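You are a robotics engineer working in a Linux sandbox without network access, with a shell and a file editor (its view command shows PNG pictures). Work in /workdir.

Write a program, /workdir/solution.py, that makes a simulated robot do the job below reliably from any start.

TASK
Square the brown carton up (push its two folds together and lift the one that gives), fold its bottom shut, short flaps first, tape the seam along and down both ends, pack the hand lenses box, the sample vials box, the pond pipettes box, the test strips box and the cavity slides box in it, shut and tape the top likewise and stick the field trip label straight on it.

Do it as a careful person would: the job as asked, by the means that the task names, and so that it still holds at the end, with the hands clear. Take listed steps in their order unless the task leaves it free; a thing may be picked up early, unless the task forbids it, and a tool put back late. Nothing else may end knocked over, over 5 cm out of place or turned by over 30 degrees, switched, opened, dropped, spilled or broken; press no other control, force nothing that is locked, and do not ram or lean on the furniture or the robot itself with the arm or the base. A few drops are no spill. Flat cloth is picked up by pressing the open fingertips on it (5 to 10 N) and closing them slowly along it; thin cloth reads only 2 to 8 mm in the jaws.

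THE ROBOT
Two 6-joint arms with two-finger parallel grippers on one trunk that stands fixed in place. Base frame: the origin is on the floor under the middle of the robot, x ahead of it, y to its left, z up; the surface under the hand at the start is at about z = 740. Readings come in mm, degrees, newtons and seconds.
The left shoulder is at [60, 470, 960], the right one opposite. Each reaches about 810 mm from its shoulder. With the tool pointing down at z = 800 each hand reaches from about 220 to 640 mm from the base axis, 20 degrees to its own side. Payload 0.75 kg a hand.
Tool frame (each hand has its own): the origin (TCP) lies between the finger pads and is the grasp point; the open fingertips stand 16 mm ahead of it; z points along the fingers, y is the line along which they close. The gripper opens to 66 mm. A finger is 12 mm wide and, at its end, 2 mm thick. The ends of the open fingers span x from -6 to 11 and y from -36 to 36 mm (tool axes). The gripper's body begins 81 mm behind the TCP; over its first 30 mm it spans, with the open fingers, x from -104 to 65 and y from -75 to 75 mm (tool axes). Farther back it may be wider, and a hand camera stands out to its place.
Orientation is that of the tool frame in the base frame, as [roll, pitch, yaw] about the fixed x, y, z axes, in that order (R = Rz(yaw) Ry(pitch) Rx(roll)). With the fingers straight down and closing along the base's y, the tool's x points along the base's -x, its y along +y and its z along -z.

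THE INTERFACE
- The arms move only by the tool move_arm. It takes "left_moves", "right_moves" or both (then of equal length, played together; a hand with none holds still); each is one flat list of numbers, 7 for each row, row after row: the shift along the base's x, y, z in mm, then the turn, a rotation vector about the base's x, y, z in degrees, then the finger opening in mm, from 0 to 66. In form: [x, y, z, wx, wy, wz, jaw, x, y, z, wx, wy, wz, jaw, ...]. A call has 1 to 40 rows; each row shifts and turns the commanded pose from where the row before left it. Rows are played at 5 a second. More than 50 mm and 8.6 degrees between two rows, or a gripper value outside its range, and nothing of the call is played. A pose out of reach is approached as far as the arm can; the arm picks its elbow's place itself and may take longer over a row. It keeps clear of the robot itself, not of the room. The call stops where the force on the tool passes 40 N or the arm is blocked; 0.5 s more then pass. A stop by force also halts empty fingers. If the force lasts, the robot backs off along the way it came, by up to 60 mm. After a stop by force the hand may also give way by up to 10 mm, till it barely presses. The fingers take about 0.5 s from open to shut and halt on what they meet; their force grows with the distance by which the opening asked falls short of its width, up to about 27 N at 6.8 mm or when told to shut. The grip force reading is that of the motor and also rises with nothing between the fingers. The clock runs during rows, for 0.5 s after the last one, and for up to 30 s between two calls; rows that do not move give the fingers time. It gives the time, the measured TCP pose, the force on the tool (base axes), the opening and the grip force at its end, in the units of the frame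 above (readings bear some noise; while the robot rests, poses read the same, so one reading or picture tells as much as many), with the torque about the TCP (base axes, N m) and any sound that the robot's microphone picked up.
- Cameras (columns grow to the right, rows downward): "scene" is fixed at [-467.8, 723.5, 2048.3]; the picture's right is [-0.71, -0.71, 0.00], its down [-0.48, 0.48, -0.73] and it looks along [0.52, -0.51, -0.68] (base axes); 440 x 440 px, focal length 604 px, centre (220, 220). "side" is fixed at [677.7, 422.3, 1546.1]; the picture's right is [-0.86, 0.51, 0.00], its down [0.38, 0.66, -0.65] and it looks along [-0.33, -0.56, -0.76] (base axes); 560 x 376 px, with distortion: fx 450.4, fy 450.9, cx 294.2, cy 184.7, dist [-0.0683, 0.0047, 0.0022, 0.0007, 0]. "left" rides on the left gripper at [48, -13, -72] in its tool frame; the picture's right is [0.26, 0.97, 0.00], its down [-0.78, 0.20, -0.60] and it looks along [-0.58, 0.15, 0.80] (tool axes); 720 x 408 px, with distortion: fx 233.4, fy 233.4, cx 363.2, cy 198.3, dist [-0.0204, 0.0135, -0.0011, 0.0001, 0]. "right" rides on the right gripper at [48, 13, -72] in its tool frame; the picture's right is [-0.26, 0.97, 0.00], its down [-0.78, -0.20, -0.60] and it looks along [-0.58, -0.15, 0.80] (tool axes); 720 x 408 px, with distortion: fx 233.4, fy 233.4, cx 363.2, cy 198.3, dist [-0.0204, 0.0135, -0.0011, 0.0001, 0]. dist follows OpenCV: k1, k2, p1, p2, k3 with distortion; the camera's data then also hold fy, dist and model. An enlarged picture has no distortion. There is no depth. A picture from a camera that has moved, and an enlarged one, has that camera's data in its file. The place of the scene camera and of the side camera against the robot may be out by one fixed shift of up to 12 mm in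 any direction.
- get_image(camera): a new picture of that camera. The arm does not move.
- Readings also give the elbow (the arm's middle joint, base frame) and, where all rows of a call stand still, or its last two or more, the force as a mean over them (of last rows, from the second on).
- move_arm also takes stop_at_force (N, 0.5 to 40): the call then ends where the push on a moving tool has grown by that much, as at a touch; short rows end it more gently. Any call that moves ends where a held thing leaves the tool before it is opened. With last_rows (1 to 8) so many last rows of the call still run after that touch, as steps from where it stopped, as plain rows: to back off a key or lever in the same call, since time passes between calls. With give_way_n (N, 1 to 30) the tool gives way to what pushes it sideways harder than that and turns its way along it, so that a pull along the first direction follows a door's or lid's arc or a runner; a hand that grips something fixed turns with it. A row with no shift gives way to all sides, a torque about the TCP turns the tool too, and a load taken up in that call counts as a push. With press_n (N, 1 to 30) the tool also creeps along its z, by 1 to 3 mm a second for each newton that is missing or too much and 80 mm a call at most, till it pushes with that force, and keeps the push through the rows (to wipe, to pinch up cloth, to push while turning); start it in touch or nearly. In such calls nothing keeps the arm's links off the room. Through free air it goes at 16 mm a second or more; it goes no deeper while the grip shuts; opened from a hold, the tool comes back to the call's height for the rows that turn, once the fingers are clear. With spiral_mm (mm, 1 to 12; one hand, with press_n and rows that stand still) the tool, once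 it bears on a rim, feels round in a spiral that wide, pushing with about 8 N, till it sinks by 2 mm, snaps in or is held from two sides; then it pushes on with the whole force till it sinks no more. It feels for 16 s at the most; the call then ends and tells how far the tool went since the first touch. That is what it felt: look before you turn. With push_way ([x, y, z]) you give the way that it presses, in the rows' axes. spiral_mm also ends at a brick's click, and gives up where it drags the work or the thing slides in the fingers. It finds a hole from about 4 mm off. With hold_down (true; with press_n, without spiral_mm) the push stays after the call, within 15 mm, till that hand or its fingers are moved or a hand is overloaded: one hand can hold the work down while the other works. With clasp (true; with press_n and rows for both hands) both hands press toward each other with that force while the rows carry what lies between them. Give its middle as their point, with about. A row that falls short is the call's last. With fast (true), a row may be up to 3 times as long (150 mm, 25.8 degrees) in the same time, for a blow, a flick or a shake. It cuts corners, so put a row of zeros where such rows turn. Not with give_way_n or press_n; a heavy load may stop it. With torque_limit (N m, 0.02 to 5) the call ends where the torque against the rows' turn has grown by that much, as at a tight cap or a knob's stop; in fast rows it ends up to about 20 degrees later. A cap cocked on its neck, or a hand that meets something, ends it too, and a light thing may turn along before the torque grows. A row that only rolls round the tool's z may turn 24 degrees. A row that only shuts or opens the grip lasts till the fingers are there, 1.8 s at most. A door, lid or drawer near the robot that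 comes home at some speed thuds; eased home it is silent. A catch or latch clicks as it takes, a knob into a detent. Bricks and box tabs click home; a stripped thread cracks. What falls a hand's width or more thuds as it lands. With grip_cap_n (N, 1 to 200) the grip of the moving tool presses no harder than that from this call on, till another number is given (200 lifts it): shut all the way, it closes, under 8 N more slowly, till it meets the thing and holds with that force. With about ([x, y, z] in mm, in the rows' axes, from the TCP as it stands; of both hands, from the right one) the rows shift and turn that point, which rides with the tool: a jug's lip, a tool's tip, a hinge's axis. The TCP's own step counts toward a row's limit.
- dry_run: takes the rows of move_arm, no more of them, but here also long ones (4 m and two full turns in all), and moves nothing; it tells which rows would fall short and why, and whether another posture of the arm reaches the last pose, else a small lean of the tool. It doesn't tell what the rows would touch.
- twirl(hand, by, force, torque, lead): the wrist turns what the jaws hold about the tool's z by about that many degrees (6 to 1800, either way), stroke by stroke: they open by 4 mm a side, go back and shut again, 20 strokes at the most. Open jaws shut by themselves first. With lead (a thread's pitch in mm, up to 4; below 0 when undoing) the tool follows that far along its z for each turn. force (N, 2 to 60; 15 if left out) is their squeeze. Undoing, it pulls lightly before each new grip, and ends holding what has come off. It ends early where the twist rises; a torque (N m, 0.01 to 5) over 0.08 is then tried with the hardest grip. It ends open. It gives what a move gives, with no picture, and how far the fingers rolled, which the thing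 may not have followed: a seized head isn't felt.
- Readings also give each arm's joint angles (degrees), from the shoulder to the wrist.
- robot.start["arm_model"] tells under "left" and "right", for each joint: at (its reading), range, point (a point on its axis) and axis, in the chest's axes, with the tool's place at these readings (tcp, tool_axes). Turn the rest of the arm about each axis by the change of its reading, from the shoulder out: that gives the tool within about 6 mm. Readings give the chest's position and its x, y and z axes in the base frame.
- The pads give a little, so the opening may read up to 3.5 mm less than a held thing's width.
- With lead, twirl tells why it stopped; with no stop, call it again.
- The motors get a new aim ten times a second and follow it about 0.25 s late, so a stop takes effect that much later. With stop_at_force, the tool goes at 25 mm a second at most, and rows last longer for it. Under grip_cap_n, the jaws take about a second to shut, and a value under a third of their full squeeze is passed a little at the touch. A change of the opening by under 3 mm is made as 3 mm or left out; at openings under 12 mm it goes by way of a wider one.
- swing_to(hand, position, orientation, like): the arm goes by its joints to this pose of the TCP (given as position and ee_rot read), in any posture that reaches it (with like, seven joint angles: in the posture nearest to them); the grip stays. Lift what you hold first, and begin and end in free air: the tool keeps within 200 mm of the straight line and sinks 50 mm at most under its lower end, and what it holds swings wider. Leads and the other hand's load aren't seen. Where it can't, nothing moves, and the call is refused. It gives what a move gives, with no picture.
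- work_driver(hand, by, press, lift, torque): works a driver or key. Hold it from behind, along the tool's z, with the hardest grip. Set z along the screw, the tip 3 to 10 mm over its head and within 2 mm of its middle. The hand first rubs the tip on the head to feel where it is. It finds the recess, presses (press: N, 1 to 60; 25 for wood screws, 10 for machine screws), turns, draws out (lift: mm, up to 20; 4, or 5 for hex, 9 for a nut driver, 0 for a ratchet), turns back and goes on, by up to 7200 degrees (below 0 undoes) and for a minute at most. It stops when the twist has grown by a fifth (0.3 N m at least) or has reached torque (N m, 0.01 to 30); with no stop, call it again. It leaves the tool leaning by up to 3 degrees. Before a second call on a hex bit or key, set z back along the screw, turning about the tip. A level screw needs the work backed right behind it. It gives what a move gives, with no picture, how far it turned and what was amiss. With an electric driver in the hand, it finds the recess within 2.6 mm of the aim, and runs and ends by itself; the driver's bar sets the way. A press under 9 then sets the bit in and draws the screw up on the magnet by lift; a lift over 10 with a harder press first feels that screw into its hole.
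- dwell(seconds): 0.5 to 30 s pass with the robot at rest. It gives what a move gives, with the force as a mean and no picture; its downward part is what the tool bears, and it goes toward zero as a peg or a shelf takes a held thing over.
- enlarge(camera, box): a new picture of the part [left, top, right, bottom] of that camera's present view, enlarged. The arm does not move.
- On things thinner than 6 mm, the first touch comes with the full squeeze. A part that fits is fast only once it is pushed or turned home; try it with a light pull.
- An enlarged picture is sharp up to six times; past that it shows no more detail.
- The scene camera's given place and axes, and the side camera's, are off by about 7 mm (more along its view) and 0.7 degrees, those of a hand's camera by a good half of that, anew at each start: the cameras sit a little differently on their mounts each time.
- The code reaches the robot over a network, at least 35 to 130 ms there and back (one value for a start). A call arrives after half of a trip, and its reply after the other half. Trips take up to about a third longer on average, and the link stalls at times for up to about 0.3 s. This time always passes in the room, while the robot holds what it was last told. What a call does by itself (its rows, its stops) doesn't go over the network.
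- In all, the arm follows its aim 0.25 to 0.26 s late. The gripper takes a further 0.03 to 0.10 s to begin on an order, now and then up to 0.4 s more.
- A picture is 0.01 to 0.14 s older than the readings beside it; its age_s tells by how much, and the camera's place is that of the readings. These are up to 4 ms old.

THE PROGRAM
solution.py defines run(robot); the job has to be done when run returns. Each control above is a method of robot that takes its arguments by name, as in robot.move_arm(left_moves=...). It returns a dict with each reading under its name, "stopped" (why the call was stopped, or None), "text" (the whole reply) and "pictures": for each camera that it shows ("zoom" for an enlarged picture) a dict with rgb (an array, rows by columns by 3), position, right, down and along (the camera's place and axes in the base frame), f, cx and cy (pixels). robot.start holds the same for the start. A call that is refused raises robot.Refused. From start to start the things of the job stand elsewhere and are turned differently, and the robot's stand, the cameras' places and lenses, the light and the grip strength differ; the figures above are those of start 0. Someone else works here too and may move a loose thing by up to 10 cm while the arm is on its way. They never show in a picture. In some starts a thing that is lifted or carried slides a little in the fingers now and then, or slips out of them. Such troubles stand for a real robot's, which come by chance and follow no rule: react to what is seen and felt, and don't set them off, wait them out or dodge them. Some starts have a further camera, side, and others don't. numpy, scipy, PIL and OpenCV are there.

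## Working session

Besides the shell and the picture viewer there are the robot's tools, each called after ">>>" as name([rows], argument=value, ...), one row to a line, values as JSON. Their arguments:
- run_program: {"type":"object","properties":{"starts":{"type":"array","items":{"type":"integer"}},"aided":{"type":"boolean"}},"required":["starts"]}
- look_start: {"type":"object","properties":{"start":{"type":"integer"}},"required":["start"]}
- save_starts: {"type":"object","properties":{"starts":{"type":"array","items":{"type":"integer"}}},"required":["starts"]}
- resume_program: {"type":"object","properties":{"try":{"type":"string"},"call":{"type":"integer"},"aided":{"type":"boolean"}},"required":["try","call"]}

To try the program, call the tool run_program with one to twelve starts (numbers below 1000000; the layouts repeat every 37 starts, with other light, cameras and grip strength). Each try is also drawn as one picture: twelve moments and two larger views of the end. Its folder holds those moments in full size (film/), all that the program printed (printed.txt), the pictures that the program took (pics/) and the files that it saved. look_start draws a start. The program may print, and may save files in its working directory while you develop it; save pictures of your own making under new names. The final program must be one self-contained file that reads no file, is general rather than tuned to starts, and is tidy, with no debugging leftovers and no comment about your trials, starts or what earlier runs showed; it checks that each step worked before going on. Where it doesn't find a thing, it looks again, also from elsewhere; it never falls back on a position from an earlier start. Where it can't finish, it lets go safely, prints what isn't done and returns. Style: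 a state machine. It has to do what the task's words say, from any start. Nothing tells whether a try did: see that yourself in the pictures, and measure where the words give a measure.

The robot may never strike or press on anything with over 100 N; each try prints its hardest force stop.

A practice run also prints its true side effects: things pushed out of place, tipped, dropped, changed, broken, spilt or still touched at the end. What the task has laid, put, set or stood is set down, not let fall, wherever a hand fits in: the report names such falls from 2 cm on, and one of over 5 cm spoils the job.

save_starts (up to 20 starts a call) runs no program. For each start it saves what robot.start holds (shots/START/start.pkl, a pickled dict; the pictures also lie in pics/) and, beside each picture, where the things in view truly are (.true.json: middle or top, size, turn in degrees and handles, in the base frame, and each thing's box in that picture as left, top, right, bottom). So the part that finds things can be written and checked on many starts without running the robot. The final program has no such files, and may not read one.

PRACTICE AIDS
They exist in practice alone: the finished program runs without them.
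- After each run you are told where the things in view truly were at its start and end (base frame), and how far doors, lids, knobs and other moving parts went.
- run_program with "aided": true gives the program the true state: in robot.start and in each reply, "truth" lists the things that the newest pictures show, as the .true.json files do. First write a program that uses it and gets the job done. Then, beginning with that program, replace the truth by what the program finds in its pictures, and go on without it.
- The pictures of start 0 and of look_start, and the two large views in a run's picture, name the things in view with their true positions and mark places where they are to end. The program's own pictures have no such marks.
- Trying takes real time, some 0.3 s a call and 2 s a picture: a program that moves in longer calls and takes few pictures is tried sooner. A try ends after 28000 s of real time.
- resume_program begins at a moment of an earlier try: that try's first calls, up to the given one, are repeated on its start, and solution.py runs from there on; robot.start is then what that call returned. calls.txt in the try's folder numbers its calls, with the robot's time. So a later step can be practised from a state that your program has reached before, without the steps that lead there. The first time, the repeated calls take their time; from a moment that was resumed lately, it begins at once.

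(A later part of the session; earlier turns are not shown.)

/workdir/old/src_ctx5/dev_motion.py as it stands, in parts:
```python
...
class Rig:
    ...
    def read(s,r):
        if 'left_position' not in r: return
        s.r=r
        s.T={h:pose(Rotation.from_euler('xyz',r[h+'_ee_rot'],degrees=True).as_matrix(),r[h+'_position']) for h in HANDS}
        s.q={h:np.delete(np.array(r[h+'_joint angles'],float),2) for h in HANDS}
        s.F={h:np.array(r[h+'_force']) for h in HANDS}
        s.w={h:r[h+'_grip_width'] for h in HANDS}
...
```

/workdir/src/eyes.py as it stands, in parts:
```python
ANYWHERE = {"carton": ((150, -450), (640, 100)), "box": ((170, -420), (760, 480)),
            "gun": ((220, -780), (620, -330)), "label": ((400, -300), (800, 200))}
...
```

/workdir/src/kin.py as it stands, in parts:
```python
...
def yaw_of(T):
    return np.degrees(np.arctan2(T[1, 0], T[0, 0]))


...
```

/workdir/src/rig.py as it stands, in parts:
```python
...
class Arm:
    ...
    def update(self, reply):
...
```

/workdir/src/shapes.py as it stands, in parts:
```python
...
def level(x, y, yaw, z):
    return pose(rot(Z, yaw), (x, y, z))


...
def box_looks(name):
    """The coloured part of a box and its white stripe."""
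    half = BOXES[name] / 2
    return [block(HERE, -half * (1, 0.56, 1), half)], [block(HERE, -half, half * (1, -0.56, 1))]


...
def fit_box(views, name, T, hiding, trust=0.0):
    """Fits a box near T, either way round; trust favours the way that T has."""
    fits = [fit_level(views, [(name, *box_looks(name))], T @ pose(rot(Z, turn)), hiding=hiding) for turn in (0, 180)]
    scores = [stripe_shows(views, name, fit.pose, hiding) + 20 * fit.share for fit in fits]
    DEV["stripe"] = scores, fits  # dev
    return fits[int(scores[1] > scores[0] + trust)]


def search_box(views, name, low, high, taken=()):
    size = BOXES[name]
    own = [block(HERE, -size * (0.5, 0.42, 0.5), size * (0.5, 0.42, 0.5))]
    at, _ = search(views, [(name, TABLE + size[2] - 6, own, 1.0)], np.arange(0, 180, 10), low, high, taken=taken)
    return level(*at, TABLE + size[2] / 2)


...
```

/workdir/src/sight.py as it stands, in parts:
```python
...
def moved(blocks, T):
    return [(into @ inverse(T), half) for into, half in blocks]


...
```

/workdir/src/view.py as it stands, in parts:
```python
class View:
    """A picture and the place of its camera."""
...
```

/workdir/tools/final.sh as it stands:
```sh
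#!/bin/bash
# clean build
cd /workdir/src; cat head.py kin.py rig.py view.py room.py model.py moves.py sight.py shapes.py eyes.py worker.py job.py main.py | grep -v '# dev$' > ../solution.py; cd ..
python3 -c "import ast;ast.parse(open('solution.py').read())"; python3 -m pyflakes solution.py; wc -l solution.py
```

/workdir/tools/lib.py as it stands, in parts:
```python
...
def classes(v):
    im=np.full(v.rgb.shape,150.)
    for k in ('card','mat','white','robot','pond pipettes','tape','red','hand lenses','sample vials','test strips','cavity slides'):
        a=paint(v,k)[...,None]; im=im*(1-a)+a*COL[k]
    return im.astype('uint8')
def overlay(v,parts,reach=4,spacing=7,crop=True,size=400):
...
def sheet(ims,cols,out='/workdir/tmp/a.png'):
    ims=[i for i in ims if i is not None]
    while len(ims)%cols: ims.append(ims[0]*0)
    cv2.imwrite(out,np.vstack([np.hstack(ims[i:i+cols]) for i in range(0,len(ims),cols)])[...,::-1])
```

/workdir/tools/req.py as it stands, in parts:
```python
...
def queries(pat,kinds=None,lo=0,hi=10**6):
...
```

>>> run_program(starts=[3,16,24,30], aided=true)

```text
start 3: the program ran to its end; ended at 655 s after 537 calls; force stops 1, the hardest at 45 N; side effects: none; picture: runs/098_start3/film.png
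truly, at the start (base frame, mm): brown carton middle [352.0, -262.0, 743.0], turned -100.0 degrees; hand lenses box middle [301.0, 65.0, 756.0], turned 169.0 degrees; brown carton inside top [313.0, -256.0, 815.0], turned -100.0 degrees; sample vials box middle [374.0, -25.0, 757.0], turned -18.0 degrees; pond pipettes box middle [400.0, 89.0, 754.0], turned -89.0 degrees; test strips box middle [520.0, 184.0, 753.0], turned 179.0 degrees; cavity slides box middle [500.0, 88.0, 751.0], turned 158.0 degrees; field trip label middle [635.0, -134.0, 815.0], turned -106.0 degrees; brown carton back top flap middle [408.0, -414.0, 752.0], turned to 0.0 degrees (shut 90.0, open 0.0); brown carton back wall middle [328.0, -400.0, 752.0], turned to 178.0 degrees (shut 90.0, open 0.0); brown carton front top flap middle [432.0, -276.0, 743.0], turned to 0.0 degrees (shut 90.0, open 0.0); brown carton right top flap middle [398.0, -448.0, 746.0], turned to -0.0 degrees (shut 90.0, open 0.0); brown carton left top flap middle [434.0, -241.0, 750.0], turned to 0.0 degrees (shut 90.0, open 0.0); brown carton right wall middle [322.0, -435.0, 746.0], turned to 2.0 degrees (shut 90.0, open 0.0); brown carton left wall middle [358.0, -228.0, 750.0], turned to 2.0 degrees (shut 90.0, open 0.0); brown carton back bottom flap middle [248.0, -386.0, 752.0], turned to 0.0 degrees (shut 90.0, open 0.0)
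truly, at the end (base frame, mm): brown carton middle [230.0, -84.0, 856.0], turned -111.0 degrees; hand lenses box middle [291.0, 184.0, 756.0], turned 130.0 degrees; brown carton inside top [297.0, -109.0, 897.0], turned -111.0 degrees; sample vials box middle [293.0, 385.0, 757.0], turned 161.0 degrees; pond pipettes box middle [371.0, 263.0, 754.0], turned 147.0 degrees; test strips box middle [520.0, 184.0, 753.0], turned 179.0 degrees; cavity slides box middle [492.0, 301.0, 751.0], turned 159.0 degrees; field trip label middle [635.0, -134.0, 815.0], turned -106.0 degrees; brown carton right wall middle [260.0, -210.0, 857.0], turned to 89.6 degrees (shut 90.0, open 0.0); brown carton left wall middle [335.0, -10.0, 857.0], turned to 89.6 degrees (shut 90.0, open 0.0); brown carton right bottom flap middle [272.0, -176.0, 901.0], turned to 87.0 degrees (shut 90.0, open 0.0); brown carton left bottom flap middle [321.0, -43.0, 901.0], turned to 86.6 degrees (shut 90.0, open 0.0); brown carton left top flap middle [335.0, -10.0, 780.0], turned to 0.7 degrees (shut 90.0, open 0.0); brown carton right top flap middle [260.0, -210.0, 780.0], turned to 0.2 degrees (shut 90.0, open 0.0); brown carton back bottom flap middle [338.0, -125.0, 926.0], turned to 50.7 degrees (shut 90.0, open 0.0); brown carton front bottom flap middle [253.0, -93.0, 927.0], turned to 45.7 degrees (shut 90.0, open 0.0)
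truly, parts that move: brown carton back top flap turns from 90 (shut) to 0 (open) degrees: 0 at the start, -0.4 to 3.2 on the way, 0.9 at the end; brown carton back wall turns from 90 (shut) to 0 (open) degrees: 178 at the start, 45.6 to 178 on the way, 90.4 at the end; brown carton front top flap turns from 90 (shut) to 0 (open) degrees: 0 at the start, 0 to 2.5 on the way, 0.9 at the end; brown carton right top flap turns from 90 (shut) to 0 (open) degrees: -0 at the start, -0 to 0.2 on the way, 0.2 at the end; brown carton left top flap turns from 90 (shut) to 0 (open) degrees: 0 at the start, 0 to 1.4 on the way, 0.7 at the end; brown carton right wall turns from 90 (shut) to 0 (open) degrees: 2 at the start, 2 to 134.4 on the way, 89.6 at the end; brown carton left wall turns from 90 (shut) to 0 (open) degrees: 2 at the start, 2 to 134.4 on the way, 89.6 at the end; brown carton back bottom flap turns from 90 (shut) to 0 (open) degrees: 0 at the start, -8.2 to 90.1 on the way, 50.7 at the end
drag_carton: a move fell short: stopped in row 9 (right hand): the force on the tool passed its limit at 45 N (the readings are from after the stop); the commanded pose is now the measured one
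fetch_gun: the right arm cannot reach [ 427. -648.  879.]
fetch_gun: the right arm cannot reach [ 427. -648.  879.]
fold_near_flap: the near flap does not lie over the short ones
bring_back: a move fell short: row 25 (row 25: the arm would meet the robot's body; short by 9.0 mm and 5.0 degrees)
bring_back: a move fell short: row 26 (row 26: the arm would meet the robot's body; short by 11.0 mm and 6.0 degrees)
bring_back: a move fell short: row 26 (row 26: the arm would meet the robot's body; short by 5.0 mm and 2.0 degrees)
bring_back: a move fell short: row 26 (row 26: the arm would meet the robot's body; short by 6.0 mm and 3.0 degrees)
bring_back: a move fell short: row 26 (row 26: the arm would meet the robot's body; short by 7.0 mm and 4.0 degrees)

start 16: the program ran to its end; ended at 875 s after 714 calls; force stops 3, the hardest at 46 N; side effects: pond box is still touched; pond box back bottom is still touched; pond box front bottom is still touched; picture: runs/098_start16/film.png
truly, at the start (base frame, mm): brown carton middle [469.0, -143.0, 743.0], turned -76.0 degrees; hand lenses box middle [455.0, 65.0, 756.0], turned 73.0 degrees; brown carton inside top [431.0, -153.0, 815.0], turned -76.0 degrees; sample vials box middle [407.0, 191.0, 757.0], turned -102.0 degrees; pond pipettes box middle [648.0, 90.0, 754.0], turned -134.0 degrees; test strips box middle [357.0, 71.0, 753.0], turned -47.0 degrees; cavity slides box middle [529.0, 150.0, 751.0], turned 174.0 degrees; field trip label middle [663.0, -109.0, 815.0], turned -89.0 degrees; brown carton back bottom flap middle [425.0, -299.0, 752.0], turned to 0.0 degrees (shut 90.0, open 0.0); brown carton front bottom flap middle [390.0, -164.0, 743.0], turned to 0.0 degrees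 (shut 90.0, open 0.0); brown carton back wall middle [504.0, -279.0, 752.0], turned to 178.0 degrees (shut 90.0, open 0.0); brown carton left bottom flap middle [385.0, -129.0, 750.0], turned to 0.0 degrees (shut 90.0, open 0.0); brown carton right bottom flap middle [438.0, -332.0, 746.0], turned to -0.0 degrees (shut 90.0, open 0.0); brown carton left wall middle [460.0, -109.0, 750.0], turned to 2.0 degrees (shut 90.0, open 0.0); brown carton right wall middle [513.0, -313.0, 746.0], turned to 2.0 degrees (shut 90.0, open 0.0); brown carton back top flap middle [583.0, -259.0, 752.0], turned to 0.0 degrees (shut 90.0, open 0.0)
truly, at the end (base frame, mm): brown carton middle [269.0, -173.0, 856.0], turned -88.0 degrees; hand lenses box middle [337.0, 311.0, 756.0], turned 150.0 degrees; brown carton inside top [340.0, -170.0, 897.0], turned -88.0 degrees; sample vials box middle [407.0, 191.0, 757.0], turned -102.0 degrees; pond pipettes box middle [458.0, 388.0, 754.0], turned 53.0 degrees; test strips box middle [498.0, 269.0, 753.0], turned -25.0 degrees; cavity slides box middle [529.0, 150.0, 751.0], turned 174.0 degrees; field trip label middle [663.0, -109.0, 815.0], turned -89.0 degrees; brown carton back bottom flap middle [377.0, -176.0, 906.0], turned to 85.5 degrees (shut 90.0, open 0.0); brown carton front bottom flap middle [304.0, -172.0, 905.0], turned to 85.5 degrees (shut 90.0, open 0.0); brown carton left bottom flap middle [336.0, -103.0, 899.0], turned to 89.6 degrees (shut 90.0, open 0.0); brown carton right bottom flap middle [345.0, -245.0, 899.0], turned to 89.6 degrees (shut 90.0, open 0.0); brown carton back wall middle [413.0, -174.0, 858.0], turned to 92.8 degrees (shut 90.0, open 0.0); brown carton left wall middle [337.0, -67.0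, 857.0], turned to 87.2 degrees (shut 90.0, open 0.0); brown carton right wall middle [345.0, -280.0, 857.0], turned to 87.2 degrees (shut 90.0, open 0.0); red tape gun middle [528.0, -518.0, 769.0], turned 11.0 degrees
truly, parts that move: brown carton back bottom flap turns from 90 (shut) to 0 (open) degrees: 0 at the start, -10.7 to 90.3 on the way, 85.5 at the end; brown carton front bottom flap turns from 90 (shut) to 0 (open) degrees: 0 at the start, -4.8 to 90 on the way, 85.5 at the end; brown carton back wall turns from 90 (shut) to 0 (open) degrees: 178 at the start, 45 to 178 on the way, 92.8 at the end; brown carton left bottom flap turns from 90 (shut) to 0 (open) degrees: 0 at the start, 0 to 110.2 on the way, 89.6 at the end; brown carton right bottom flap turns from 90 (shut) to 0 (open) degrees: -0 at the start, -0 to 113.2 on the way, 89.6 at the end; brown carton left wall turns from 90 (shut) to 0 (open) degrees: 2 at the start, 2 to 135 on the way, 87.2 at the end; brown carton right wall turns from 90 (shut) to 0 (open) degrees: 2 at the start, 2 to 135 on the way, 87.2 at the end; brown carton back top flap turns from 90 (shut) to 0 (open) degrees: 0 at the start, 0 to 6.9 on the way, 0.8 at the end
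survey: the pond pipettes box is not to be seen
survey: a move fell short: row 14 (row 14: the arm would meet the robot's body; short by 2.0 mm and 3.0 degrees)
fetch_gun: the right arm cannot reach [ 454. -549.  879.]
fold_short_flaps: a move fell short: stopped in row 12 (right hand): the force on the tool passed its limit at 42 N (the readings are from after the stop); the commanded pose is now the measured one
fold_short_flaps: a move fell short: stopped in row 10 (right hand): the force on the tool passed its limit at 46 N (the readings are from after the stop); the commanded pose is now the measured one
fold_short_flaps: a move fell short: stopped in row 12 (right hand): the force on the tool passed its limit at 40 N (the readings are from after the stop); the commanded pose is now the measured one
check_flaps: the flaps do not lie flat
fold_near_flap: the long flap is not in the jaws
fetch_gun: the right arm cannot reach [ 454. -548.  879.]

start 24: the program ran to its end; ended at 1455 s after 1072 calls; force stops 0; side effects: none; picture: runs/098_start24/film.png
truly, at the start (base frame, mm): brown carton middle [365.0, -126.0, 743.0], turned -98.0 degrees; hand lenses box middle [345.0, 168.0, 756.0], turned -35.0 degrees; brown carton inside top [325.0, -121.0, 815.0], turned -98.0 degrees; sample vials box middle [367.0, 62.0, 758.0], turned 82.0 degrees; pond pipettes box middle [400.0, 298.0, 754.0], turned 165.0 degrees; test strips box middle [228.0, 116.0, 753.0], turned -122.0 degrees; cavity slides box middle [550.0, 163.0, 751.0], turned 166.0 degrees; field trip label middle [555.0, -47.0, 815.0], turned -96.0 degrees; brown carton left wall middle [370.0, -92.0, 750.0], turned to 2.0 degrees (shut 90.0, open 0.0); brown carton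 back wall middle [344.0, -265.0, 752.0], turned to 178.0 degrees (shut 90.0, open 0.0); brown carton front top flap middle [445.0, -138.0, 743.0], turned to 0.0 degrees (shut 90.0, open 0.0); brown carton left top flap middle [446.0, -103.0, 750.0], turned to 0.0 degrees (shut 90.0, open 0.0); brown carton back top flap middle [425.0, -277.0, 752.0], turned to 0.0 degrees (shut 90.0, open 0.0); brown carton front bottom flap middle [284.0, -114.0, 743.0], turned to 0.0 degrees (shut 90.0, open 0.0); brown carton left bottom flap middle [293.0, -80.0, 750.0], turned to 0.0 degrees (shut 90.0, open 0.0); brown carton back bottom flap middle [264.0, -253.0, 752.0], turned to 0.0 degrees (shut 90.0, open 0.0)
truly, at the end (base frame, mm): brown carton middle [409.0, -148.0, 789.0], turned -88.0 degrees; hand lenses box middle [336.0, -110.0, 765.0], turned -177.0 degrees; brown carton inside top [338.0, -151.0, 750.0], turned -88.0 degrees; sample vials box middle [339.0, -184.0, 766.0], turned -177.0 degrees; pond pipettes box middle [330.0, -154.0, 796.0], turned -178.0 degrees; test strips box middle [322.0, -100.0, 794.0], turned -177.0 degrees; cavity slides box middle [324.0, -207.0, 794.0], turned 3.0 degrees; field trip label middle [371.0, -151.0, 837.0], turned 3.0 degrees; red tape gun middle [389.0, -537.0, 769.0], turned 15.0 degrees; brown carton right top flap middle [340.0, -222.0, 831.0], turned to 89.6 degrees (shut 90.0, open 0.0); brown carton right wall middle [342.0, -258.0, 789.0], turned to 89.8 degrees (shut 90.0, open 0.0); brown carton back top flap middle [301.0, -153.0, 835.0], turned to 89.3 degrees (shut 90.0, open 0.0); brown carton front top flap middle [374.0, -149.0, 835.0], turned to 89.2 degrees (shut 90.0, open 0.0)
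truly, parts that move: brown carton left wall turns from 90 (shut) to 0 (open) degrees: 2 at the start, 2 to 135 on the way, 89.8 at the end; brown carton back wall turns from 90 (shut) to 0 (open) degrees: 178 at the start, 45 to 178 on the way, 90.2 at the end; brown carton front top flap turns from 90 (shut) to 0 (open) degrees: 0 at the start, -96.4 to 90 on the way, 89.2 at the end; brown carton left top flap turns from 90 (shut) to 0 (open) degrees: 0 at the start, -55.2 to 102 on the way, 89.6 at the end; brown carton back top flap turns from 90 (shut) to 0 (open) degrees: 0 at the start, -58.6 to 90.2 on the way, 89.3 at the end; brown carton front bottom flap turns from 90 (shut) to 0 (open) degrees: 0 at the start, -9.2 to 90.3 on the way, 89.8 at the end; brown carton left bottom flap turns from 90 (shut) to 0 (open) degrees: 0 at the start, -2.2 to 104.7 on the way, 89.6 at the end; brown carton back bottom flap turns from 90 (shut) to 0 (open) degrees: 0 at the start, -8.5 to 89.8 on the way, 89.8 at the end
check_tape: the tape does not hold the right wall
lay_label: the label is not to be seen
lay_label: the label is not to be seen
The job is done.

start 30: the program ran to its end; ended at 1039 s after 739 calls; force stops 0; side effects: none; picture: runs/098_start30/film.png
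truly, at the start (base frame, mm): brown carton middle [357.0, -175.0, 743.0], turned -87.0 degrees; hand lenses box middle [272.0, 85.0, 756.0], turned -9.0 degrees; brown carton inside top [318.0, -177.0, 815.0], turned -87.0 degrees; sample vials box middle [627.0, 67.0, 757.0], turned 126.0 degrees; pond pipettes box middle [300.0, 239.0, 754.0], turned -38.0 degrees; test strips box middle [539.0, 254.0, 753.0], turned -17.0 degrees; cavity slides box middle [485.0, 101.0, 751.0], turned 116.0 degrees; field trip label middle [625.0, -70.0, 815.0], turned -111.0 degrees; brown carton left bottom flap middle [278.0, -144.0, 750.0], turned to 0.0 degrees (shut 90.0, open 0.0); brown carton front bottom flap middle [276.0, -179.0, 743.0], turned to 0.0 degrees (shut 90.0, open 0.0); brown carton left wall middle [355.0, -140.0, 750.0], turned to 2.0 degrees (shut 90.0, open 0.0); brown carton left top flap middle [433.0, -135.0, 750.0], turned to 0.0 degrees (shut 90.0, open 0.0); brown carton back bottom flap middle [284.0, -319.0, 752.0], turned to 0.0 degrees (shut 90.0, open 0.0); brown carton front top flap middle [439.0, -170.0, 743.0], turned to 0.0 degrees (shut 90.0, open 0.0); brown carton back wall middle [365.0, -314.0, 752.0], turned to 178.0 degrees (shut 90.0, open 0.0); brown carton back top flap middle [447.0, -310.0, 752.0], turned to 0.0 degrees (shut 90.0, open 0.0)
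truly, at the end (base frame, mm): brown carton middle [416.0, -151.0, 789.0], turned -90.0 degrees; hand lenses box middle [349.0, -112.0, 765.0], turned 179.0 degrees; brown carton inside top [344.0, -150.0, 749.0], turned -90.0 degrees; sample vials box middle [346.0, -182.0, 765.0], turned 179.0 degrees; pond pipettes box middle [343.0, -151.0, 795.0], turned -4.0 degrees; test strips box middle [331.0, -99.0, 794.0], turned 0.0 degrees; cavity slides box middle [329.0, -202.0, 794.0], turned 177.0 degrees; field trip label middle [377.0, -147.0, 837.0], turned -1.0 degrees; red tape gun middle [452.0, -531.0, 769.0], turned 13.0 degrees; brown carton right top flap middle [343.0, -224.0, 831.0], turned to 89.9 degrees (shut 90.0, open 0.0); brown carton right wall middle [343.0, -259.0, 789.0], turned to 88.1 degrees (shut 90.0, open 0.0); brown carton back top flap middle [308.0, -154.0, 834.0], turned to 90.2 degrees (shut 90.0, open 0.0); brown carton front top flap middle [380.0, -150.0, 834.0], turned to 90.2 degrees (shut 90.0, open 0.0); brown carton back wall middle [272.0, -154.0, 789.0], turned to 91.9 degrees (shut 90.0, open 0.0)
truly, parts that move: brown carton left bottom flap turns from 90 (shut) to 0 (open) degrees: 0 at the start, 0 to 104.1 on the way, 89.7 at the end; brown carton front bottom flap turns from 90 (shut) to 0 (open) degrees: 0 at the start, -3.4 to 90.3 on the way, 90 at the end; brown carton left wall turns from 90 (shut) to 0 (open) degrees: 2 at the start, 2 to 135 on the way, 88.1 at the end; brown carton left top flap turns from 90 (shut) to 0 (open) degrees: 0 at the start, -58.9 to 109 on the way, 89.9 at the end; brown carton back bottom flap turns from 90 (shut) to 0 (open) degrees: 0 at the start, -8.5 to 90.3 on the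 way, 90 at the end; brown carton front top flap turns from 90 (shut) to 0 (open) degrees: 0 at the start, -97.7 to 90.2 on the way, 90.2 at the end; brown carton back wall turns from 90 (shut) to 0 (open) degrees: 178 at the start, 45 to 178 on the way, 91.9 at the end; brown carton back top flap turns from 90 (shut) to 0 (open) degrees: 0 at the start, -63.5 to 90.3 on the way, 90.2 at the end
pack_boxes: a move fell short: stopped in row 5 (right hand): the held thing left the tool; the commanded pose is now the measured one
The job is done.
```

```bash
cd /workdir; grep -v "^   \(hand l\|sample\|pond\|test s\|cavity\|held\|pick\|put\)" runs/098_start3/log.txt | cut -c1-190 | head -90
```

```text
== survey 0 t0
   cal 3114 0.21 0.93
   C #32 LRLRLR 1711 0.97 d0.3 ly [ 350.7 -326.1  -99.2    2. ] [0 0 0 0] | err [11.1  5.1  0.5  0. ] [0 0 0 0] 
   red tape gun #32 LRLRLR 655 0.74 d0.7 [ 494.  -617.3  769.    10.7] | err [13.   6.7  0.   0.7] 
   field trip l #32 LRLRLR 624 0.55 d0.6 [ 644.  -123.8  817.8 -105.2] | err [ 9.  10.2  2.8  0.8] 
   mat [ 409.7 -298.2    0.5  740.7] 2028 0.88 [0.3 0.3 0.1 0.2]
   gauge 0.48 [9.2 7.7 0. ]
   fixed scene [-9.4  5.7 -2.1  4.3 -7.1 -8.2] 982 0.95 [2.  2.5 1.2 2.2 1.5 2.3]
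   fixed side [  3.    7.3  -6.3 -10.2   3.6  -3.2] 707 0.92 [2.1 3.5 1.  2.7 1.1 2.3]
== clear_site 38 t0
== drag_carton 112 t156
   C #116 Rscsi 331 0.96 d0.9 ly [ 351.  -325.5  -99.3    2. ] [0 0 0 0] | err [ 0.5 -1.8 -0.   0. ] [0 0 0 0] 
117 t162 r p[ 351.8 -340.3  772. ] e[ 1.4 -0.   8.1] F[-2. -2.  4.] w66.0 stopped in row 9 (right hand): the force on the tool passed its limit at 45 N (the readings are from after the stop)
!! TROUBLE drag_carton 117 a move fell short: stopped in row 9 (right hand): the force on the tool passed its limit at 45 N (the readings are from after the stop); the commanded pose is now 
   PEEK 118 Bb=0 Bt=0 Bw=178 Fb=0 Ft=0 Lw=2 Rb=-0 Rt=-0 Rw=2
== take_stock 118 t0
   C #123 Rscsi 383 0.96 d0.8 ly [ 350.1 -324.5  -99.1    2.1] [0 0 0 0] | err [-0.4 -0.8  0.2  0.1] [0 0 0 0] 
== clear_site 137 t0
== drag_carton 137 t0
   C #141 Rscsi 331 0.92 d0.9 ly [ 351.  -325.5  -99.3    2.1] [0 0 0 0] | err [ 0.4 -1.8  0.1  0.1] [0 0 0 0] 
   C #148 LRscsi 365 0.96 d0.7 ly [ 355.5 -203.9  -94.7    2.1] [0 0 0 0] | err [ 0.4 -2.2  0.1  0.1] [0 0 0 0] 
== open_carton 148 t0
   C #154 LRscsi 436 0.97 d0.7 ly [ 356.8 -202.5  -94.6    2.1] [0 0 0 0] | err [ 1.9 -0.9  0.1  0.1] [0 0 0 0] 
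   span 351.53 17.19 2.26 9.17
   C #172 LRscsi 418 0.93 d0.7 ly [ 353.4 -137.1 -101.2   74.5] [0 0 0 0] | err [ 0.  -2.4 -0.   0.7] [0 0 0 0] 
== stand_bottom_up 172 t0
   C #178 LRscsi 433 0.85 d0.8 ly [ 353.5 -134.6 -101.4   73.7] [0 0 0 0] | err [ 0.   0.  -0.2 -0.1] [0 0 0 0] 
   C #188 LRscsi 344 0.81 d0.7 bo [ 321.  -159.3  -91.    86.4] [-5  4  0  2] | err [ 1.9 -2.9  0.3 -0.9] [-5  0  0  0] 
== brace_carton 188 t0
   C #193 LRscsi 443 0.86 d0.7 bo [ 320.5 -159.8  -90.5   86.6] [-3  5 -2  1] | err [ 1.2 -3.5  0.7 -0.7] [0 0 0 1] 
   C #203 LRscsi 424 0.87 d0.6 bo [ 317.7 -157.2  -89.4   82.4] [-4  5 26  2] | err [ 1.9 -3.   0.5 -0.6] [-1  0 24  0] 
== fold_short_flaps 203 t0
   C #209 LRscsi 357 0.85 d0.7 bo [ 318.4 -158.4  -89.6   81.6] [-5  4 24  3] | err [ 2.7 -4.1  0.3 -1.4] [-1  0 24  0] 
   C #217 LRscsi 315 0.77 d0.7 bo [ 319.3 -156.7  -88.    86.1] [ -5   6 106 101] | err [ 3.5 -2.1  0.3 -1.5] [ -2   0 107  89] 
   tip [ -2.3  24.6 -27.4]
   C #222 LRscsi 300 0.76 d0.7 bo [ 321.  -146.8  -87.4   86.2] [ -5   5 106 104] | err [ 3.1 -2.2  0.3 -0.9] [ -2   0 105 113] 
   C #228 LRscsi 332 0.80 d0.8 bo [ 322.2 -147.8  -86.9   86.1] [ -6   6 104 106] | err [ 3.2 -3.2  0.  -1.1] [ -2   0 104 105] 
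== fold_near_flap 228 t0
   pinch left 2.4
   PEEK 235 Bb=-7 Bt=3 Bw=93 Fb=76 Lb=102 Lw=87 Rb=103 Rw=87
   C #241 LRscsi 358 0.84 d0.7 bo [ 322.6 -149.   -86.8   87.6] [76  0 80 84] | err [ 1.  -1.8 -0.1  0.4] [76 -1 89 88] 
== fold_far_flap 241 t0
   pinch right 2.2
== check_flaps 255 t343
   C #259 LRscsi 301 0.91 d1.0 bo [ 319.2 -144.5  -86.6   87.4] [ 91  95 105  85] | err [-2.5 -0.3  0.2 -0.2] [90 90 90 90] 
   proud -1.42
== fetch_gun 259 t0
   red tape gun #264 LRscsi 329 0.91 d0.9 [ 495.1 -616.9  769.    10.9] | err [ 1.  -1.7  0.   0.4] 
!! TROUBLE fetch_gun 264 the right arm cannot reach [ 427. -648.  879.]
   PEEK 265 Bb=90 Bw=92 Fb=90 Lb=90 Lw=88 Rb=90 Rw=88
== take_stock 265 t0
   C #271 scsi 172 0.74 d1.4 bo [ 279.2 -128.   -82.    88.5] [100  57  84  93] | err [ 2.9 -1.4  1.1  0.9] [52 52 84 89] res 6
== bring_back 285 t0
   C #291 LRscsi 306 0.61 d0.7 bo [ 275.6 -127.   -83.9   86.4] [99 54 83 93] | err [-1.8 -0.4  0.2 -1.2] [52 52 89 89] res 6
   C #301 LRscsi 326 0.63 d0.7 bo [ 324.5 -161.8  -89.5   90.3] [100  51  79  93] | err [-0.5 -1.7  0.4  0.4] [51 51 87 87] 
== take_stock 301 t0
   C #306 scsi 223 0.86 d1.4 bo [ 322.3 -159.8  -89.6   89.5] [51 50 75 89] | err [-2.6  0.3  0.2 -0.4] [51 51 87 87] 
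== fold_near_flap 320 t0
   pinch left 2.2
   PEEK 326 Bb=51 Bw=90 Fb=75 Ft=1 Lb=89 Lt=1 Lw=90 Rb=89
   C #329 Lscsi 290 0.92 d0.9 bo [ 320.1 -158.9  -89.6   90.8] [73 47 76 84] | err [-0.8 -0.7 -0.   1. ] [75 51 89 89] 
== fold_far_flap 329 t0
   pinch right 2.4
== check_flaps 343 t449
   C #347 LRscsi 336 0.95 d0.9 bo [ 318.  -155.9  -89.3   87.6] [92 94 97 86] | err [-2.5 -0.   0.3 -0.5] [90 90 90 90] 
   proud -2.0
== fetch_gun 347 t0
   red tape gun #352 LRscsi 312 0.90 d0.9 [ 495.2 -616.9  769.    10.9] | err [ 1.1 -1.7  0.   0.4] 
!! TROUBLE fetch_gun 352 the right arm cannot reach [ 427. -648.  879.]
   PEEK 353 Bb=90 Bw=92 Fb=90 Lb=90 Lw=88 Rb=90 Rw=88
== take_stock 353 t0
   C #359 scsi 153 0.67 d1.5 bo [ 269.6 -141.3  -81.6   92. ] [63 50 85 92] | err [-3.  -2.1 -0.6  3.7] [52 52 85 88] res 6
== bring_back 373 t0
   C #379 LRscsi 276 0.72 d0.8 bo [ 271.2 -140.7  -81.7   89.4] [56 54 85 92] | err [-2.6 -1.5  0.2  1.1] [52 52 88 88] res 6
   C #389 LRscsi 355 0.84 d0.7 bo [ 324.4 -162.7  -90.1   90.2] [52 51 85 92] | err [-0.4 -1.2  0.2  0.3] [51 51 87 87] 
== take_stock 389 t0
   C #394 scsi 213 0.84 d1.4 bo [ 322.2 -160.9  -90.2   89.5] [51 51 85 91] | err [-2.4  0.6 -0.1 -0.4] [51 51 87 87] 
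== fold_near_flap 408 t0
   pinch left 2.2
   PEEK 414 Bb=51 Bw=90 Fb=76 Ft=1 Lb=89 Lt=1 Lw=90 Rb=89
   C #417 Lscsi 270 0.90 d0.9 bo [ 322.  -160.7  -89.9   90.8] [74 48 70 79] | err [-0.8 -0.6  0.1  1. ] [76 51 89 89] 
!! TROUBLE fold_near_flap 417 the near flap does not lie over the short ones
   PEEK 418 Bb=51 Bw=90 Fb=76 Ft=1 Lb=89 Lt=1 Lw=90 Rb=89
== take_stock 418 t0
   C #424 scsi 252 0.89 d1.4 bo [ 305.  -103.2 -109.6   88.3] [45 52 76 82] | err [-0.5 -1.   0.1 -1.3] [46 51 76 87] 
== bring_back 438 t0
440 t545 r p[ 246.5 -265.8  889.4] e[0.7 3.3 7.4] F[ 5. -2.  4.] w56.2  right hand out of reach, approached as far as the arm can=row 25 (row 25: the arm would meet the robot's body; short b
!! TROUBLE bring_back 440 a move fell short: row 25 (row 25: the arm would meet the robot's body; short by 9.0 mm and 5.0 degrees)
   PEEK 441 Bb=51 Fb=46 Lb=87 Lt=1 Lw=90 Rb=87 Rt=0 Rw=90
== take_stock 441 t0
```

```bash
cd /workdir && grep -v "^   \(hand l\|sample\|test s\|cavity\|held\|pick\|put\)" runs/098_start16/log.txt | cut -c1-170 | awk '/lookout/{n++;next}{print}END{print n,"lookouts"}' | uniq | head -100
```

```text
== survey 0 t0
   cal 2341 0.22 0.92
   C #32 LRLRLR 2605 0.99 d0.3 ly [ 483.1 -210.9  -75.7    2. ] [0 0 0 0] | err [-3.2  0.2 -0.1  0. ] [0 0 0 0] 
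   pond pipette #32 LRLRLR 174 0.21 d1.2 NONE | true [648.  90. 754.] -134.0 0
   pond pipette #34 RLRLRL 267 0.49 d0.9 NONE | true [648.  90. 754.] -134.0 0
   pond pipette #37 RLRLLR 301 0.49 d0.9 NONE | true [648.  90. 754.] -134.0 0
   pond pipette #40 RLLRLR 323 0.48 d0.9 NONE | true [648.  90. 754.] -134.0 0
   pond pipette #43 LRLRLR 336 0.28 d1.1 NONE | true [648.  90. 754.] -134.0 0
   pond pipette #46 LRLRLR 340 0.26 d1.1 NONE | true [648.  90. 754.] -134.0 0
   pond pipette #49 LRLRLR 398 0.28 d1.0 NONE | true [648.  90. 754.] -134.0 0
   pond pipette #52 LRLRLR 423 0.27 d1.0 NONE | true [648.  90. 754.] -134.0 0
   pond pipette #55 LRLRLR 460 0.28 d0.9 NONE | true [648.  90. 754.] -134.0 0
   pond pipette #58 LRLRLR 468 0.28 d0.9 NONE | true [648.  90. 754.] -134.0 0
   pond pipette #61 LRLRLR 510 0.29 d0.9 NONE | true [648.  90. 754.] -134.0 0
   pond pipette #64 LRLRLR 555 0.29 d0.9 NONE | true [648.  90. 754.] -134.0 0
   pond pipette #67 LRLRLR 595 0.30 d0.9 NONE | true [648.  90. 754.] -134.0 0
   pond pipette #70 LRLRLR 626 0.29 d0.8 NONE | true [648.  90. 754.] -134.0 0
   pond pipette #73 LRLRLR 666 0.30 d0.9 NONE | true [648.  90. 754.] -134.0 0
   pond pipette #76 LRLRLR 661 0.29 d0.8 NONE | true [648.  90. 754.] -134.0 0
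   pond pipette #79 LRLRLR 677 0.29 d0.8 NONE | true [648.  90. 754.] -134.0 0
   pond pipette #82 LRLRLR 671 0.29 d0.8 NONE | true [648.  90. 754.] -134.0 0
   pond pipette #85 LRLRLR 669 0.29 d0.8 NONE | true [648.  90. 754.] -134.0 0
!! TROUBLE survey 85 the pond pipettes box is not to be seen
   PEEK 86 Bb=0 Bw=178 Fb=0 Lb=0 Lt=0 Lw=2 Rb=-0 Rw=2
== take_stock 86 t0
== survey 88 t136
   cal 2364 0.23 0.93
   C #120 LRLRLR 2592 0.99 d0.3 ly [ 482.9 -211.1  -75.7    2. ] [0 0 0 0] | err [-3.5  0.1 -0.   0. ] [0 0 0 0] 
   pond pipette #120 LRLRLR 235 0.48 d0.9 NONE | true [648.  90. 754.] -134.0 0
   pond pipette #122 RLRLRL 246 0.47 d0.9 NONE | true [648.  90. 754.] -134.0 0
   pond pipette #125 RLRLLR 280 0.48 d0.9 NONE | true [648.  90. 754.] -134.0 0
   pond pipette #128 RLLRLR 308 0.48 d0.9 NONE | true [648.  90. 754.] -134.0 0
   pond pipette #131 LRLRLR 363 0.50 d0.8 NONE | true [648.  90. 754.] -134.0 0
   pond pipette #134 LRLRLR 347 0.27 d1.1 NONE | true [648.  90. 754.] -134.0 0
   pond pipette #137 LRLRLR 375 0.26 d1.0 NONE | true [648.  90. 754.] -134.0 0
   pond pipette #140 LRLRLR 411 0.27 d1.0 NONE | true [648.  90. 754.] -134.0 0
   pond pipette #143 LRLRLR 513 0.48 d0.7 NONE | true [648.  90. 754.] -134.0 0
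   pond pipette #146 LRLRLR 445 0.27 d1.0 NONE | true [648.  90. 754.] -134.0 0
147 t226 r p[ 183.9 -361.1  954.7] e[ 0.7 -0.6  1.1] F[0. 0. 6.] w66.0  right hand out of reach, approached as far as the arm can=row 14 (row 14: the arm would meet the r
!! TROUBLE survey 147 a move fell short: row 14 (row 14: the arm would meet the robot's body; short by 2.0 mm and 3.0 degrees)
   PEEK 148 Bb=0 Fb=0 Ft=0 Lb=0 Lt=0 Lw=2 Rb=-0
== take_stock 148 t0
== survey 150 t233
   cal 2287 0.19 0.93
   C #182 LRLRLR 2596 0.99 d0.3 ly [ 482.7 -209.8  -75.5    2. ] [0 0 0 0] | err [-3.6  1.4  0.1  0. ] [0 0 0 0] 
   pond pipette #182 LRLRLR 341 0.64 d0.7 [ 643.4   91.3  754.  -135.6] | err [-4.6  1.3  0.  -1.6] 
   red tape gun #182 LRLRLR 1108 0.92 d0.5 [ 521.6 -516.9  769.    11.4] | err [-6.4  1.1  0.   0.4] 
   field trip l #182 LRLRLR 561 0.51 d0.7 [ 656.4 -107.3  817.   -89.5] | err [-6.6  1.7  2.  -0.5] 
   mat [ 447.7 -204.6    0.   740.5] 1815 0.64 [0.2 0.3 0.1 0.2]
   gauge -0.1 [-5.3  1.3  0. ]
   fixed scene [ 2.5 14.  -3.2  5.8 -6.1  8.3] 972 0.8 [1.3 2.1 1.  1.5 0.7 1.6]
   fixed side [-5.6  4.9 -1.2 -2.9 -0.4  1.2] 1121 0.83 [1.2 1.5 1.  1.2 0.7 1.4]
== clear_site 188 t0
   pond pipette #231 Lscsi 121 0.88 d1.1 [ 644.6   91.6  754.  -134.2] | err [ 1.4  0.8  0.  -0.1] 
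   pond pipette #246 Lscsi 52 1.00 d1.4 [453.  389.8 754.   53. ] | err [-0.7  0.6  0.   0.1] 
== drag_carton 247 t367
   C #252 LRscsi 441 0.95 d0.7 ly [ 482.5 -209.5  -75.6    2. ] [0 0 0 0] | err [1.4 0.5 0.1 0. ] [0 0 0 0] 
   C #259 LRscsi 416 0.97 d0.7 ly [ 393.4 -198.3  -90.3    2. ] [0 0 0 0] | err [ 1.2 -0.2  0.2  0. ] [0 0 0 0] 
== open_carton 259 t0
   C #265 LRscsi 313 0.94 d0.8 ly [ 393.4 -197.9  -90.3    2. ] [0 0 0 0] | err [1.2 0.3 0.1 0. ] [0 0 0 0] 
   span 347.22 12.72 2.44 4.84
   C #283 LRscsi 414 0.76 d0.8 ly [ 393.4 -148.6  -91.7   75.1] [0 0 0 0] | err [-0.1 -2.5  0.  -0.6] [0 0 0 0] 
== stand_bottom_up 283 t0
   C #289 LRscsi 395 0.77 d0.8 ly [ 393.4 -144.2  -91.4   74.3] [0 0 0 0] | err [-0.2  2.   0.4 -1.4] [0 0 0 0] 
   C #299 LRscsi 348 0.93 d0.8 bo [ 360.8 -169.5  -89.7   89.9] [5 3 2 4] | err [-0.7  0.1 -0.3  0.7] [5 0 0 0] 
== brace_carton 299 t0
   C #304 LRscsi 450 0.92 d0.6 bo [ 360.6 -171.3  -90.    89.9] [1 3 4 5] | err [-0.7 -1.6 -0.5  0.7] [0 0 0 0] 
   C #314 LRscsi 394 0.88 d0.6 bo [ 353.  -175.   -90.3   83.6] [-4  3 27  5] | err [-0.4 -1.6 -0.3  1. ] [-1  0 24  0] 
== fold_short_flaps 314 t0
   C #320 LRscsi 351 0.82 d0.7 bo [ 353.2 -175.8  -90.8   83.3] [-4  2 26  4] | err [-0.2 -2.4 -0.8  0.7] [-1  0 24  0] 
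   C #328 LRscsi 286 0.79 d0.9 bo [ 357.8 -173.8  -90.5   89.5] [ -5   1 100 101] | err [ 3.1  4.2 -0.2  2.3] [ -2  -1 110  96] 
   tip [ -1.2  24.8 -30. ]
   C #333 LRscsi 269 0.78 d1.1 bo [ 360.9 -162.1  -90.4   89.2] [ -5   1 101 105] | err [ 1.2  2.5 -0.6  2.1] [ -1  -2 108 113] 
   C #339 LRscsi 359 0.83 d0.8 bo [ 363.5 -160.2  -89.9   89.1] [ -4  -2  99 111] | err [ 0.6  2.  -0.7  1.9] [ -1  -3  93 112] 
== fold_near_flap 339 t0
   pinch left 2.4
   PEEK 346 Bb=-11 Bt=7 Bw=93 Fb=77 Lb=91 Lw=87 Rb=109 Rw=87
   C #352 LRscsi 361 0.89 d0.7 bo [ 366.5 -158.8  -89.5   89.2] [78  1 94 91] | err [ 1.2  1.  -0.5  1.1] [77 -1 89 88] 
== fold_far_flap 352 t0
   pinch right 2.4
== check_flaps 366 t534
   C #370 LRscsi 283 0.83 d1.1 bo [ 361.2 -161.8  -90.    89. ] [100  92  95  91] | err [-1.5 -0.6  0.1  1. ] [90 89 90 90] 
   proud -0.82
== fetch_gun 370 t0
   red tape gun #375 LRscsi 276 0.91 d0.9 [ 522.3 -517.4  769.    10.8] | err [ 0.3 -0.4  0.  -0.1] 
!! TROUBLE fetch_gun 375 the right arm cannot reach [ 454. -549.  879.]
   PEEK 376 Bb=89 Bw=92 Fb=90 Lb=90 Lw=88 Rb=90 Rw=88
== take_stock 376 t0
   C #382 scsi 197 0.67 d1.6 NONE | true [ 323.7 -141.4  -89.4   88.2] [52 52 90 88] res 6
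   C #386 scsiRscsi 487 0.62 d0.8 bo [ 325.4 -141.   -90.7   90.2] [54 56 90 90] | err [ 0.8  0.6 -0.9  2. ] [52 52 88 88] res 7
   pond pipette #398 LRscsi 109 0.95 d0.8 [454.1 388.2 754.   53.3] | err [ 0.3 -0.9  0.   0.4] 
== bring_back 406 t0
   C #412 LRscsi 247 0.60 d0.8 bo [ 326.9 -141.3  -91.4   90.2] [54 54 90 90] | err [ 2.4  0.3 -1.3  2. ] [52 52 88 88] res 6
   C #422 LRscsi 306 0.78 d0.8 bo [ 362.7 -167.8  -90.    91.2] [50 50 90 90] | err [ 1.5  2.  -0.7  1.3] [50 50 87 87] 
== take_stock 422 t0
   C #428 scsi 242 0.86 d1.6 bo [ 361.1 -171.1  -90.6   90.5] [52 52 54 55] | err [-0.  -1.3 -1.4  0.6] [50 50 87 87] 
   pond pipette #437 Lscsi 88 0.96 d0.8 [454.3 388.3 754.   53.3] | err [ 0.6 -0.9  0.   0.4] 
== brace_carton 443 t0
== fold_short_flaps 443 t0
   C #449 LRscsi 501 0.78 d0.8 bo [ 360.5 -169.   -89.3   91.2] [51 49 76 74] | err [-0.7  0.8 -0.1  1.3] [50 50 87 87] 
```

```bash
cd /workdir && cat > tmp/q7.py <<'E'
exec(open('/workdir/tools/req.py').read().split("if __name__")[0])
ims=[]
for run,n,kind,a,e in queries(sys.argv[1],['box'],int(sys.argv[2]),int(sys.argv[2])):
    name,guess,hid=a
    if name!=sys.argv[3]: continue
    t=e.rig.fresh.get(name+' box'); T=level(*t['centre'][:2],t['yaw'],t['centre'][2])
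    S=search_box(e.seen,name,*ANYWHERE['box'],hid); print('search',S[:3,3],yaw_of(S))
    for G in (S,T):
        f=fit_box(e.seen,name,G,hid); print(f.numbers,f.hits,f.share)
    own,st=box_looks(name)
    for v in e.seen:
        o=overlay(v,[(name,moved(own,f.pose),moved(st,f.pose)+hid)],spacing=5,size=200)
        if o is not None:
            w=View.__new__(View); w.__dict__.update(v.__dict__); w.rgb=classes(v); ims+=[o,overlay(w,[(name,moved(own,f.pose),moved(st,f.pose)+hid)],spacing=50,size=200)]
sheet([i for i in ims if i is not None][:18],6)
E
python3 tmp/q7.py 098_start16 32 'pond pipettes'; grep -n "label\|TROUBLE\|tape \|heard\|==" runs/098_start24/log.txt | cut -c1-170 | tail -75 | grep -v "pack_boxes"
```

```text
search [ 415. -340.  754.] 110.0
[ 411.1 -342.4  -75.7  753.7] 149 0.3225108225108225
[ 643.7   92.2 -134.6  754. ] 334 0.6374045801526718
221:== fold_short_flaps 745 t1054
227:== fold_near_flap 770 t0
230:== fold_far_flap 781 t0
232:== check_flaps 792 t1130
235:== fetch_gun 796 t0
236:   red tape gun #801 LRscsi 294 0.93 d0.9 [ 384.1 -540.1  769.    13.4]
241:== tape_seam 826 t1163
244:836 t1175 r p[ 330.6  -29.3 1030.3] e[-4.6  6.2  0.7] F[-6. -7. -8.] w22.6  heard=rip
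245:837 t1177 r p[ 329.6  -48.8 1070.3] e[-5.5  7.5 -1.1] F[ 7. 19.  1.] w22.6  heard=rip
246:839 t1186 l p[ 276.2 -112.   845.2] e[ 0.2 -2.5 21.8] F[-5. 13. 18.] w0.0  heard=rip
247:840 t1194 r p[ 336.9 -461.3  941.4] e[2.8 0.7 4.1] F[-6.  5.  3.] w21.7  heard=snap, rip, rip, rip, rip
250:850 t1202 r p[ 333.5 -497.7  899.1] e[ 3.1 -7.9  0.5] F[ 3. -9. -3.] w22.0  heard=rip
251:851 t1204 r p[ 334.1 -475.   917.7] e[ 3.9 -6.4  2.2] F[ 4. -9. -9.] w22.3  heard=rip
252:852 t1209 r p[ 331.9 -362.3 1010.9] e[  4.5 -12.3   0.5] F[ 0. -6. -8.] w22.6  heard=snap, rip, snap
253:== put_gun_back 854 t1214
254:   red tape gun #862 LRscsi 421 0.93 d0.7 [ 385.4 -541.1  769.    14.3] | err [1.9 1.3 0.  0.6] 
255:== check_tape 862 t0
257:   tape 0.15 0.11 0.56 0.75 0.58
258:== fetch_label 872 t0
260:   label plan right 34 54 [ 0. 10.  0.]
264:== lay_label 894 t0
266:   label held #904 LRscsi 62 0.27 d1.1 [ 0.6 -1.1 -5.3  6.2 -3.4]
267:   lookout label left
268:   label held #909 scsiLRscsi 157 0.34 d0.9 [ 0.3 -1.2 -4.7  6.4 -3.1]
269:   lookout label left
270:   label held #914 scsiLRscsi 243 0.36 d0.7 [ 0.3 -1.2 -4.8  6.1 -3.9]
271:   lookout label left
272:   label held #919 scsiLRscsi 330 0.36 d0.7 [ 0.4 -1.1 -4.4  6.2 -4. ]
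273:   lookout label left
274:   label held #924 scsiLRscsi 413 0.36 d0.6 [ 0.9 -0.8 -4.7  4.6 -5.7]
275:   lookout label left
276:   label held #929 scsiLRscsi 476 0.35 d0.5 [ 0.7 -0.9 -4.5  6.  -4.4]
277:   lookout label left
278:   label held #934 scsiLRscsi 487 0.32 d0.5 [ 0.7 -0.9 -4.1  5.2 -5.4]
279:   lookout label left
280:   label held #939 scsiLRscsi 502 0.31 d0.5 [ 0.8 -0.8 -4.   4.7 -6. ]
281:   lookout label left
282:   label held #944 scsiLRscsi 534 0.31 d0.5 [ 0.9 -0.9 -3.8  4.3 -6.5]
283:!! TROUBLE lay_label 944 the label is not to be seen
285:== take_stock 945 t0
287:== lay_label 949 t0
289:   label held #959 LRscsi 57 0.25 d1.2 [ 0.8  0.4 -5.1  8.8 -0.6]
290:   lookout label left
291:   label held #964 scsiLRscsi 154 0.34 d0.8 [ 0.3 -1.  -4.7  7.  -2.3]
292:   lookout label left
293:   label held #969 scsiLRscsi 255 0.37 d0.7 [ 0.5 -1.1 -4.8  7.5 -2.4]
294:   lookout label left
295:   label held #974 scsiLRscsi 338 0.37 d0.7 [ 0.2 -1.2 -4.6  7.3 -2.6]
296:   lookout label left
297:   label held #979 scsiLRscsi 439 0.39 d0.5 [ 0.4 -0.9 -5.1  6.1 -4.1]
298:   lookout label left
299:   label held #984 scsiLRscsi 533 0.39 d0.5 [ 0.5 -1.  -5.1  7.  -3.1]
300:   lookout label left
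301:   label held #989 scsiLRscsi 548 0.36 d0.5 [ 0.6 -0.8 -5.3  6.6 -3.8]
302:   lookout label left
303:   label held #994 scsiLRscsi 559 0.35 d0.5 [ 0.6 -0.8 -5.3  6.2 -4.3]
304:   lookout label left
305:   label held #999 scsiLRscsi 576 0.33 d0.5 [ 0.6 -0.9 -5.5  6.1 -4.5]
306:!! TROUBLE lay_label 999 the label is not to be seen
308:== take_stock 1000 t0
310:== lay_label 1004 t0
312:   label held #1014 LRscsi 57 0.25 d1.2 [ 0.7  1.  -4.8  9.  -0.5]
313:   lookout label left
314:   label held #1019 scsiLRscsi 153 0.34 d0.9 [ 0.2 -0.3 -4.4  8.  -1.6]
315:   lookout label left
316:   label held #1024 scsiLRscsi 247 0.36 d0.7 [ 0.2 -0.5 -4.6  8.4 -1.4]
317:   lookout label left
318:   label held #1029 scsiLRscsi 328 0.36 d0.7 [ 0.4 -0.3 -4.5  8.5 -1.3]
319:   lookout label left
320:   label held #1034 scsiLRscsi 443 0.39 d0.6 [ 0.3 -0.7 -5.1  4.9 -5.6]
321:   lookout label left
322:   label held #1039 scsiLRscsi 550 0.40 d0.5 [ 0.3 -0.6 -5.4  5.1 -5.1]
324:== press_label 1045 t0
326:== check_label 1067 t1451
329:   label on carton [ 3.9 33.5  2.5] 1.22
```

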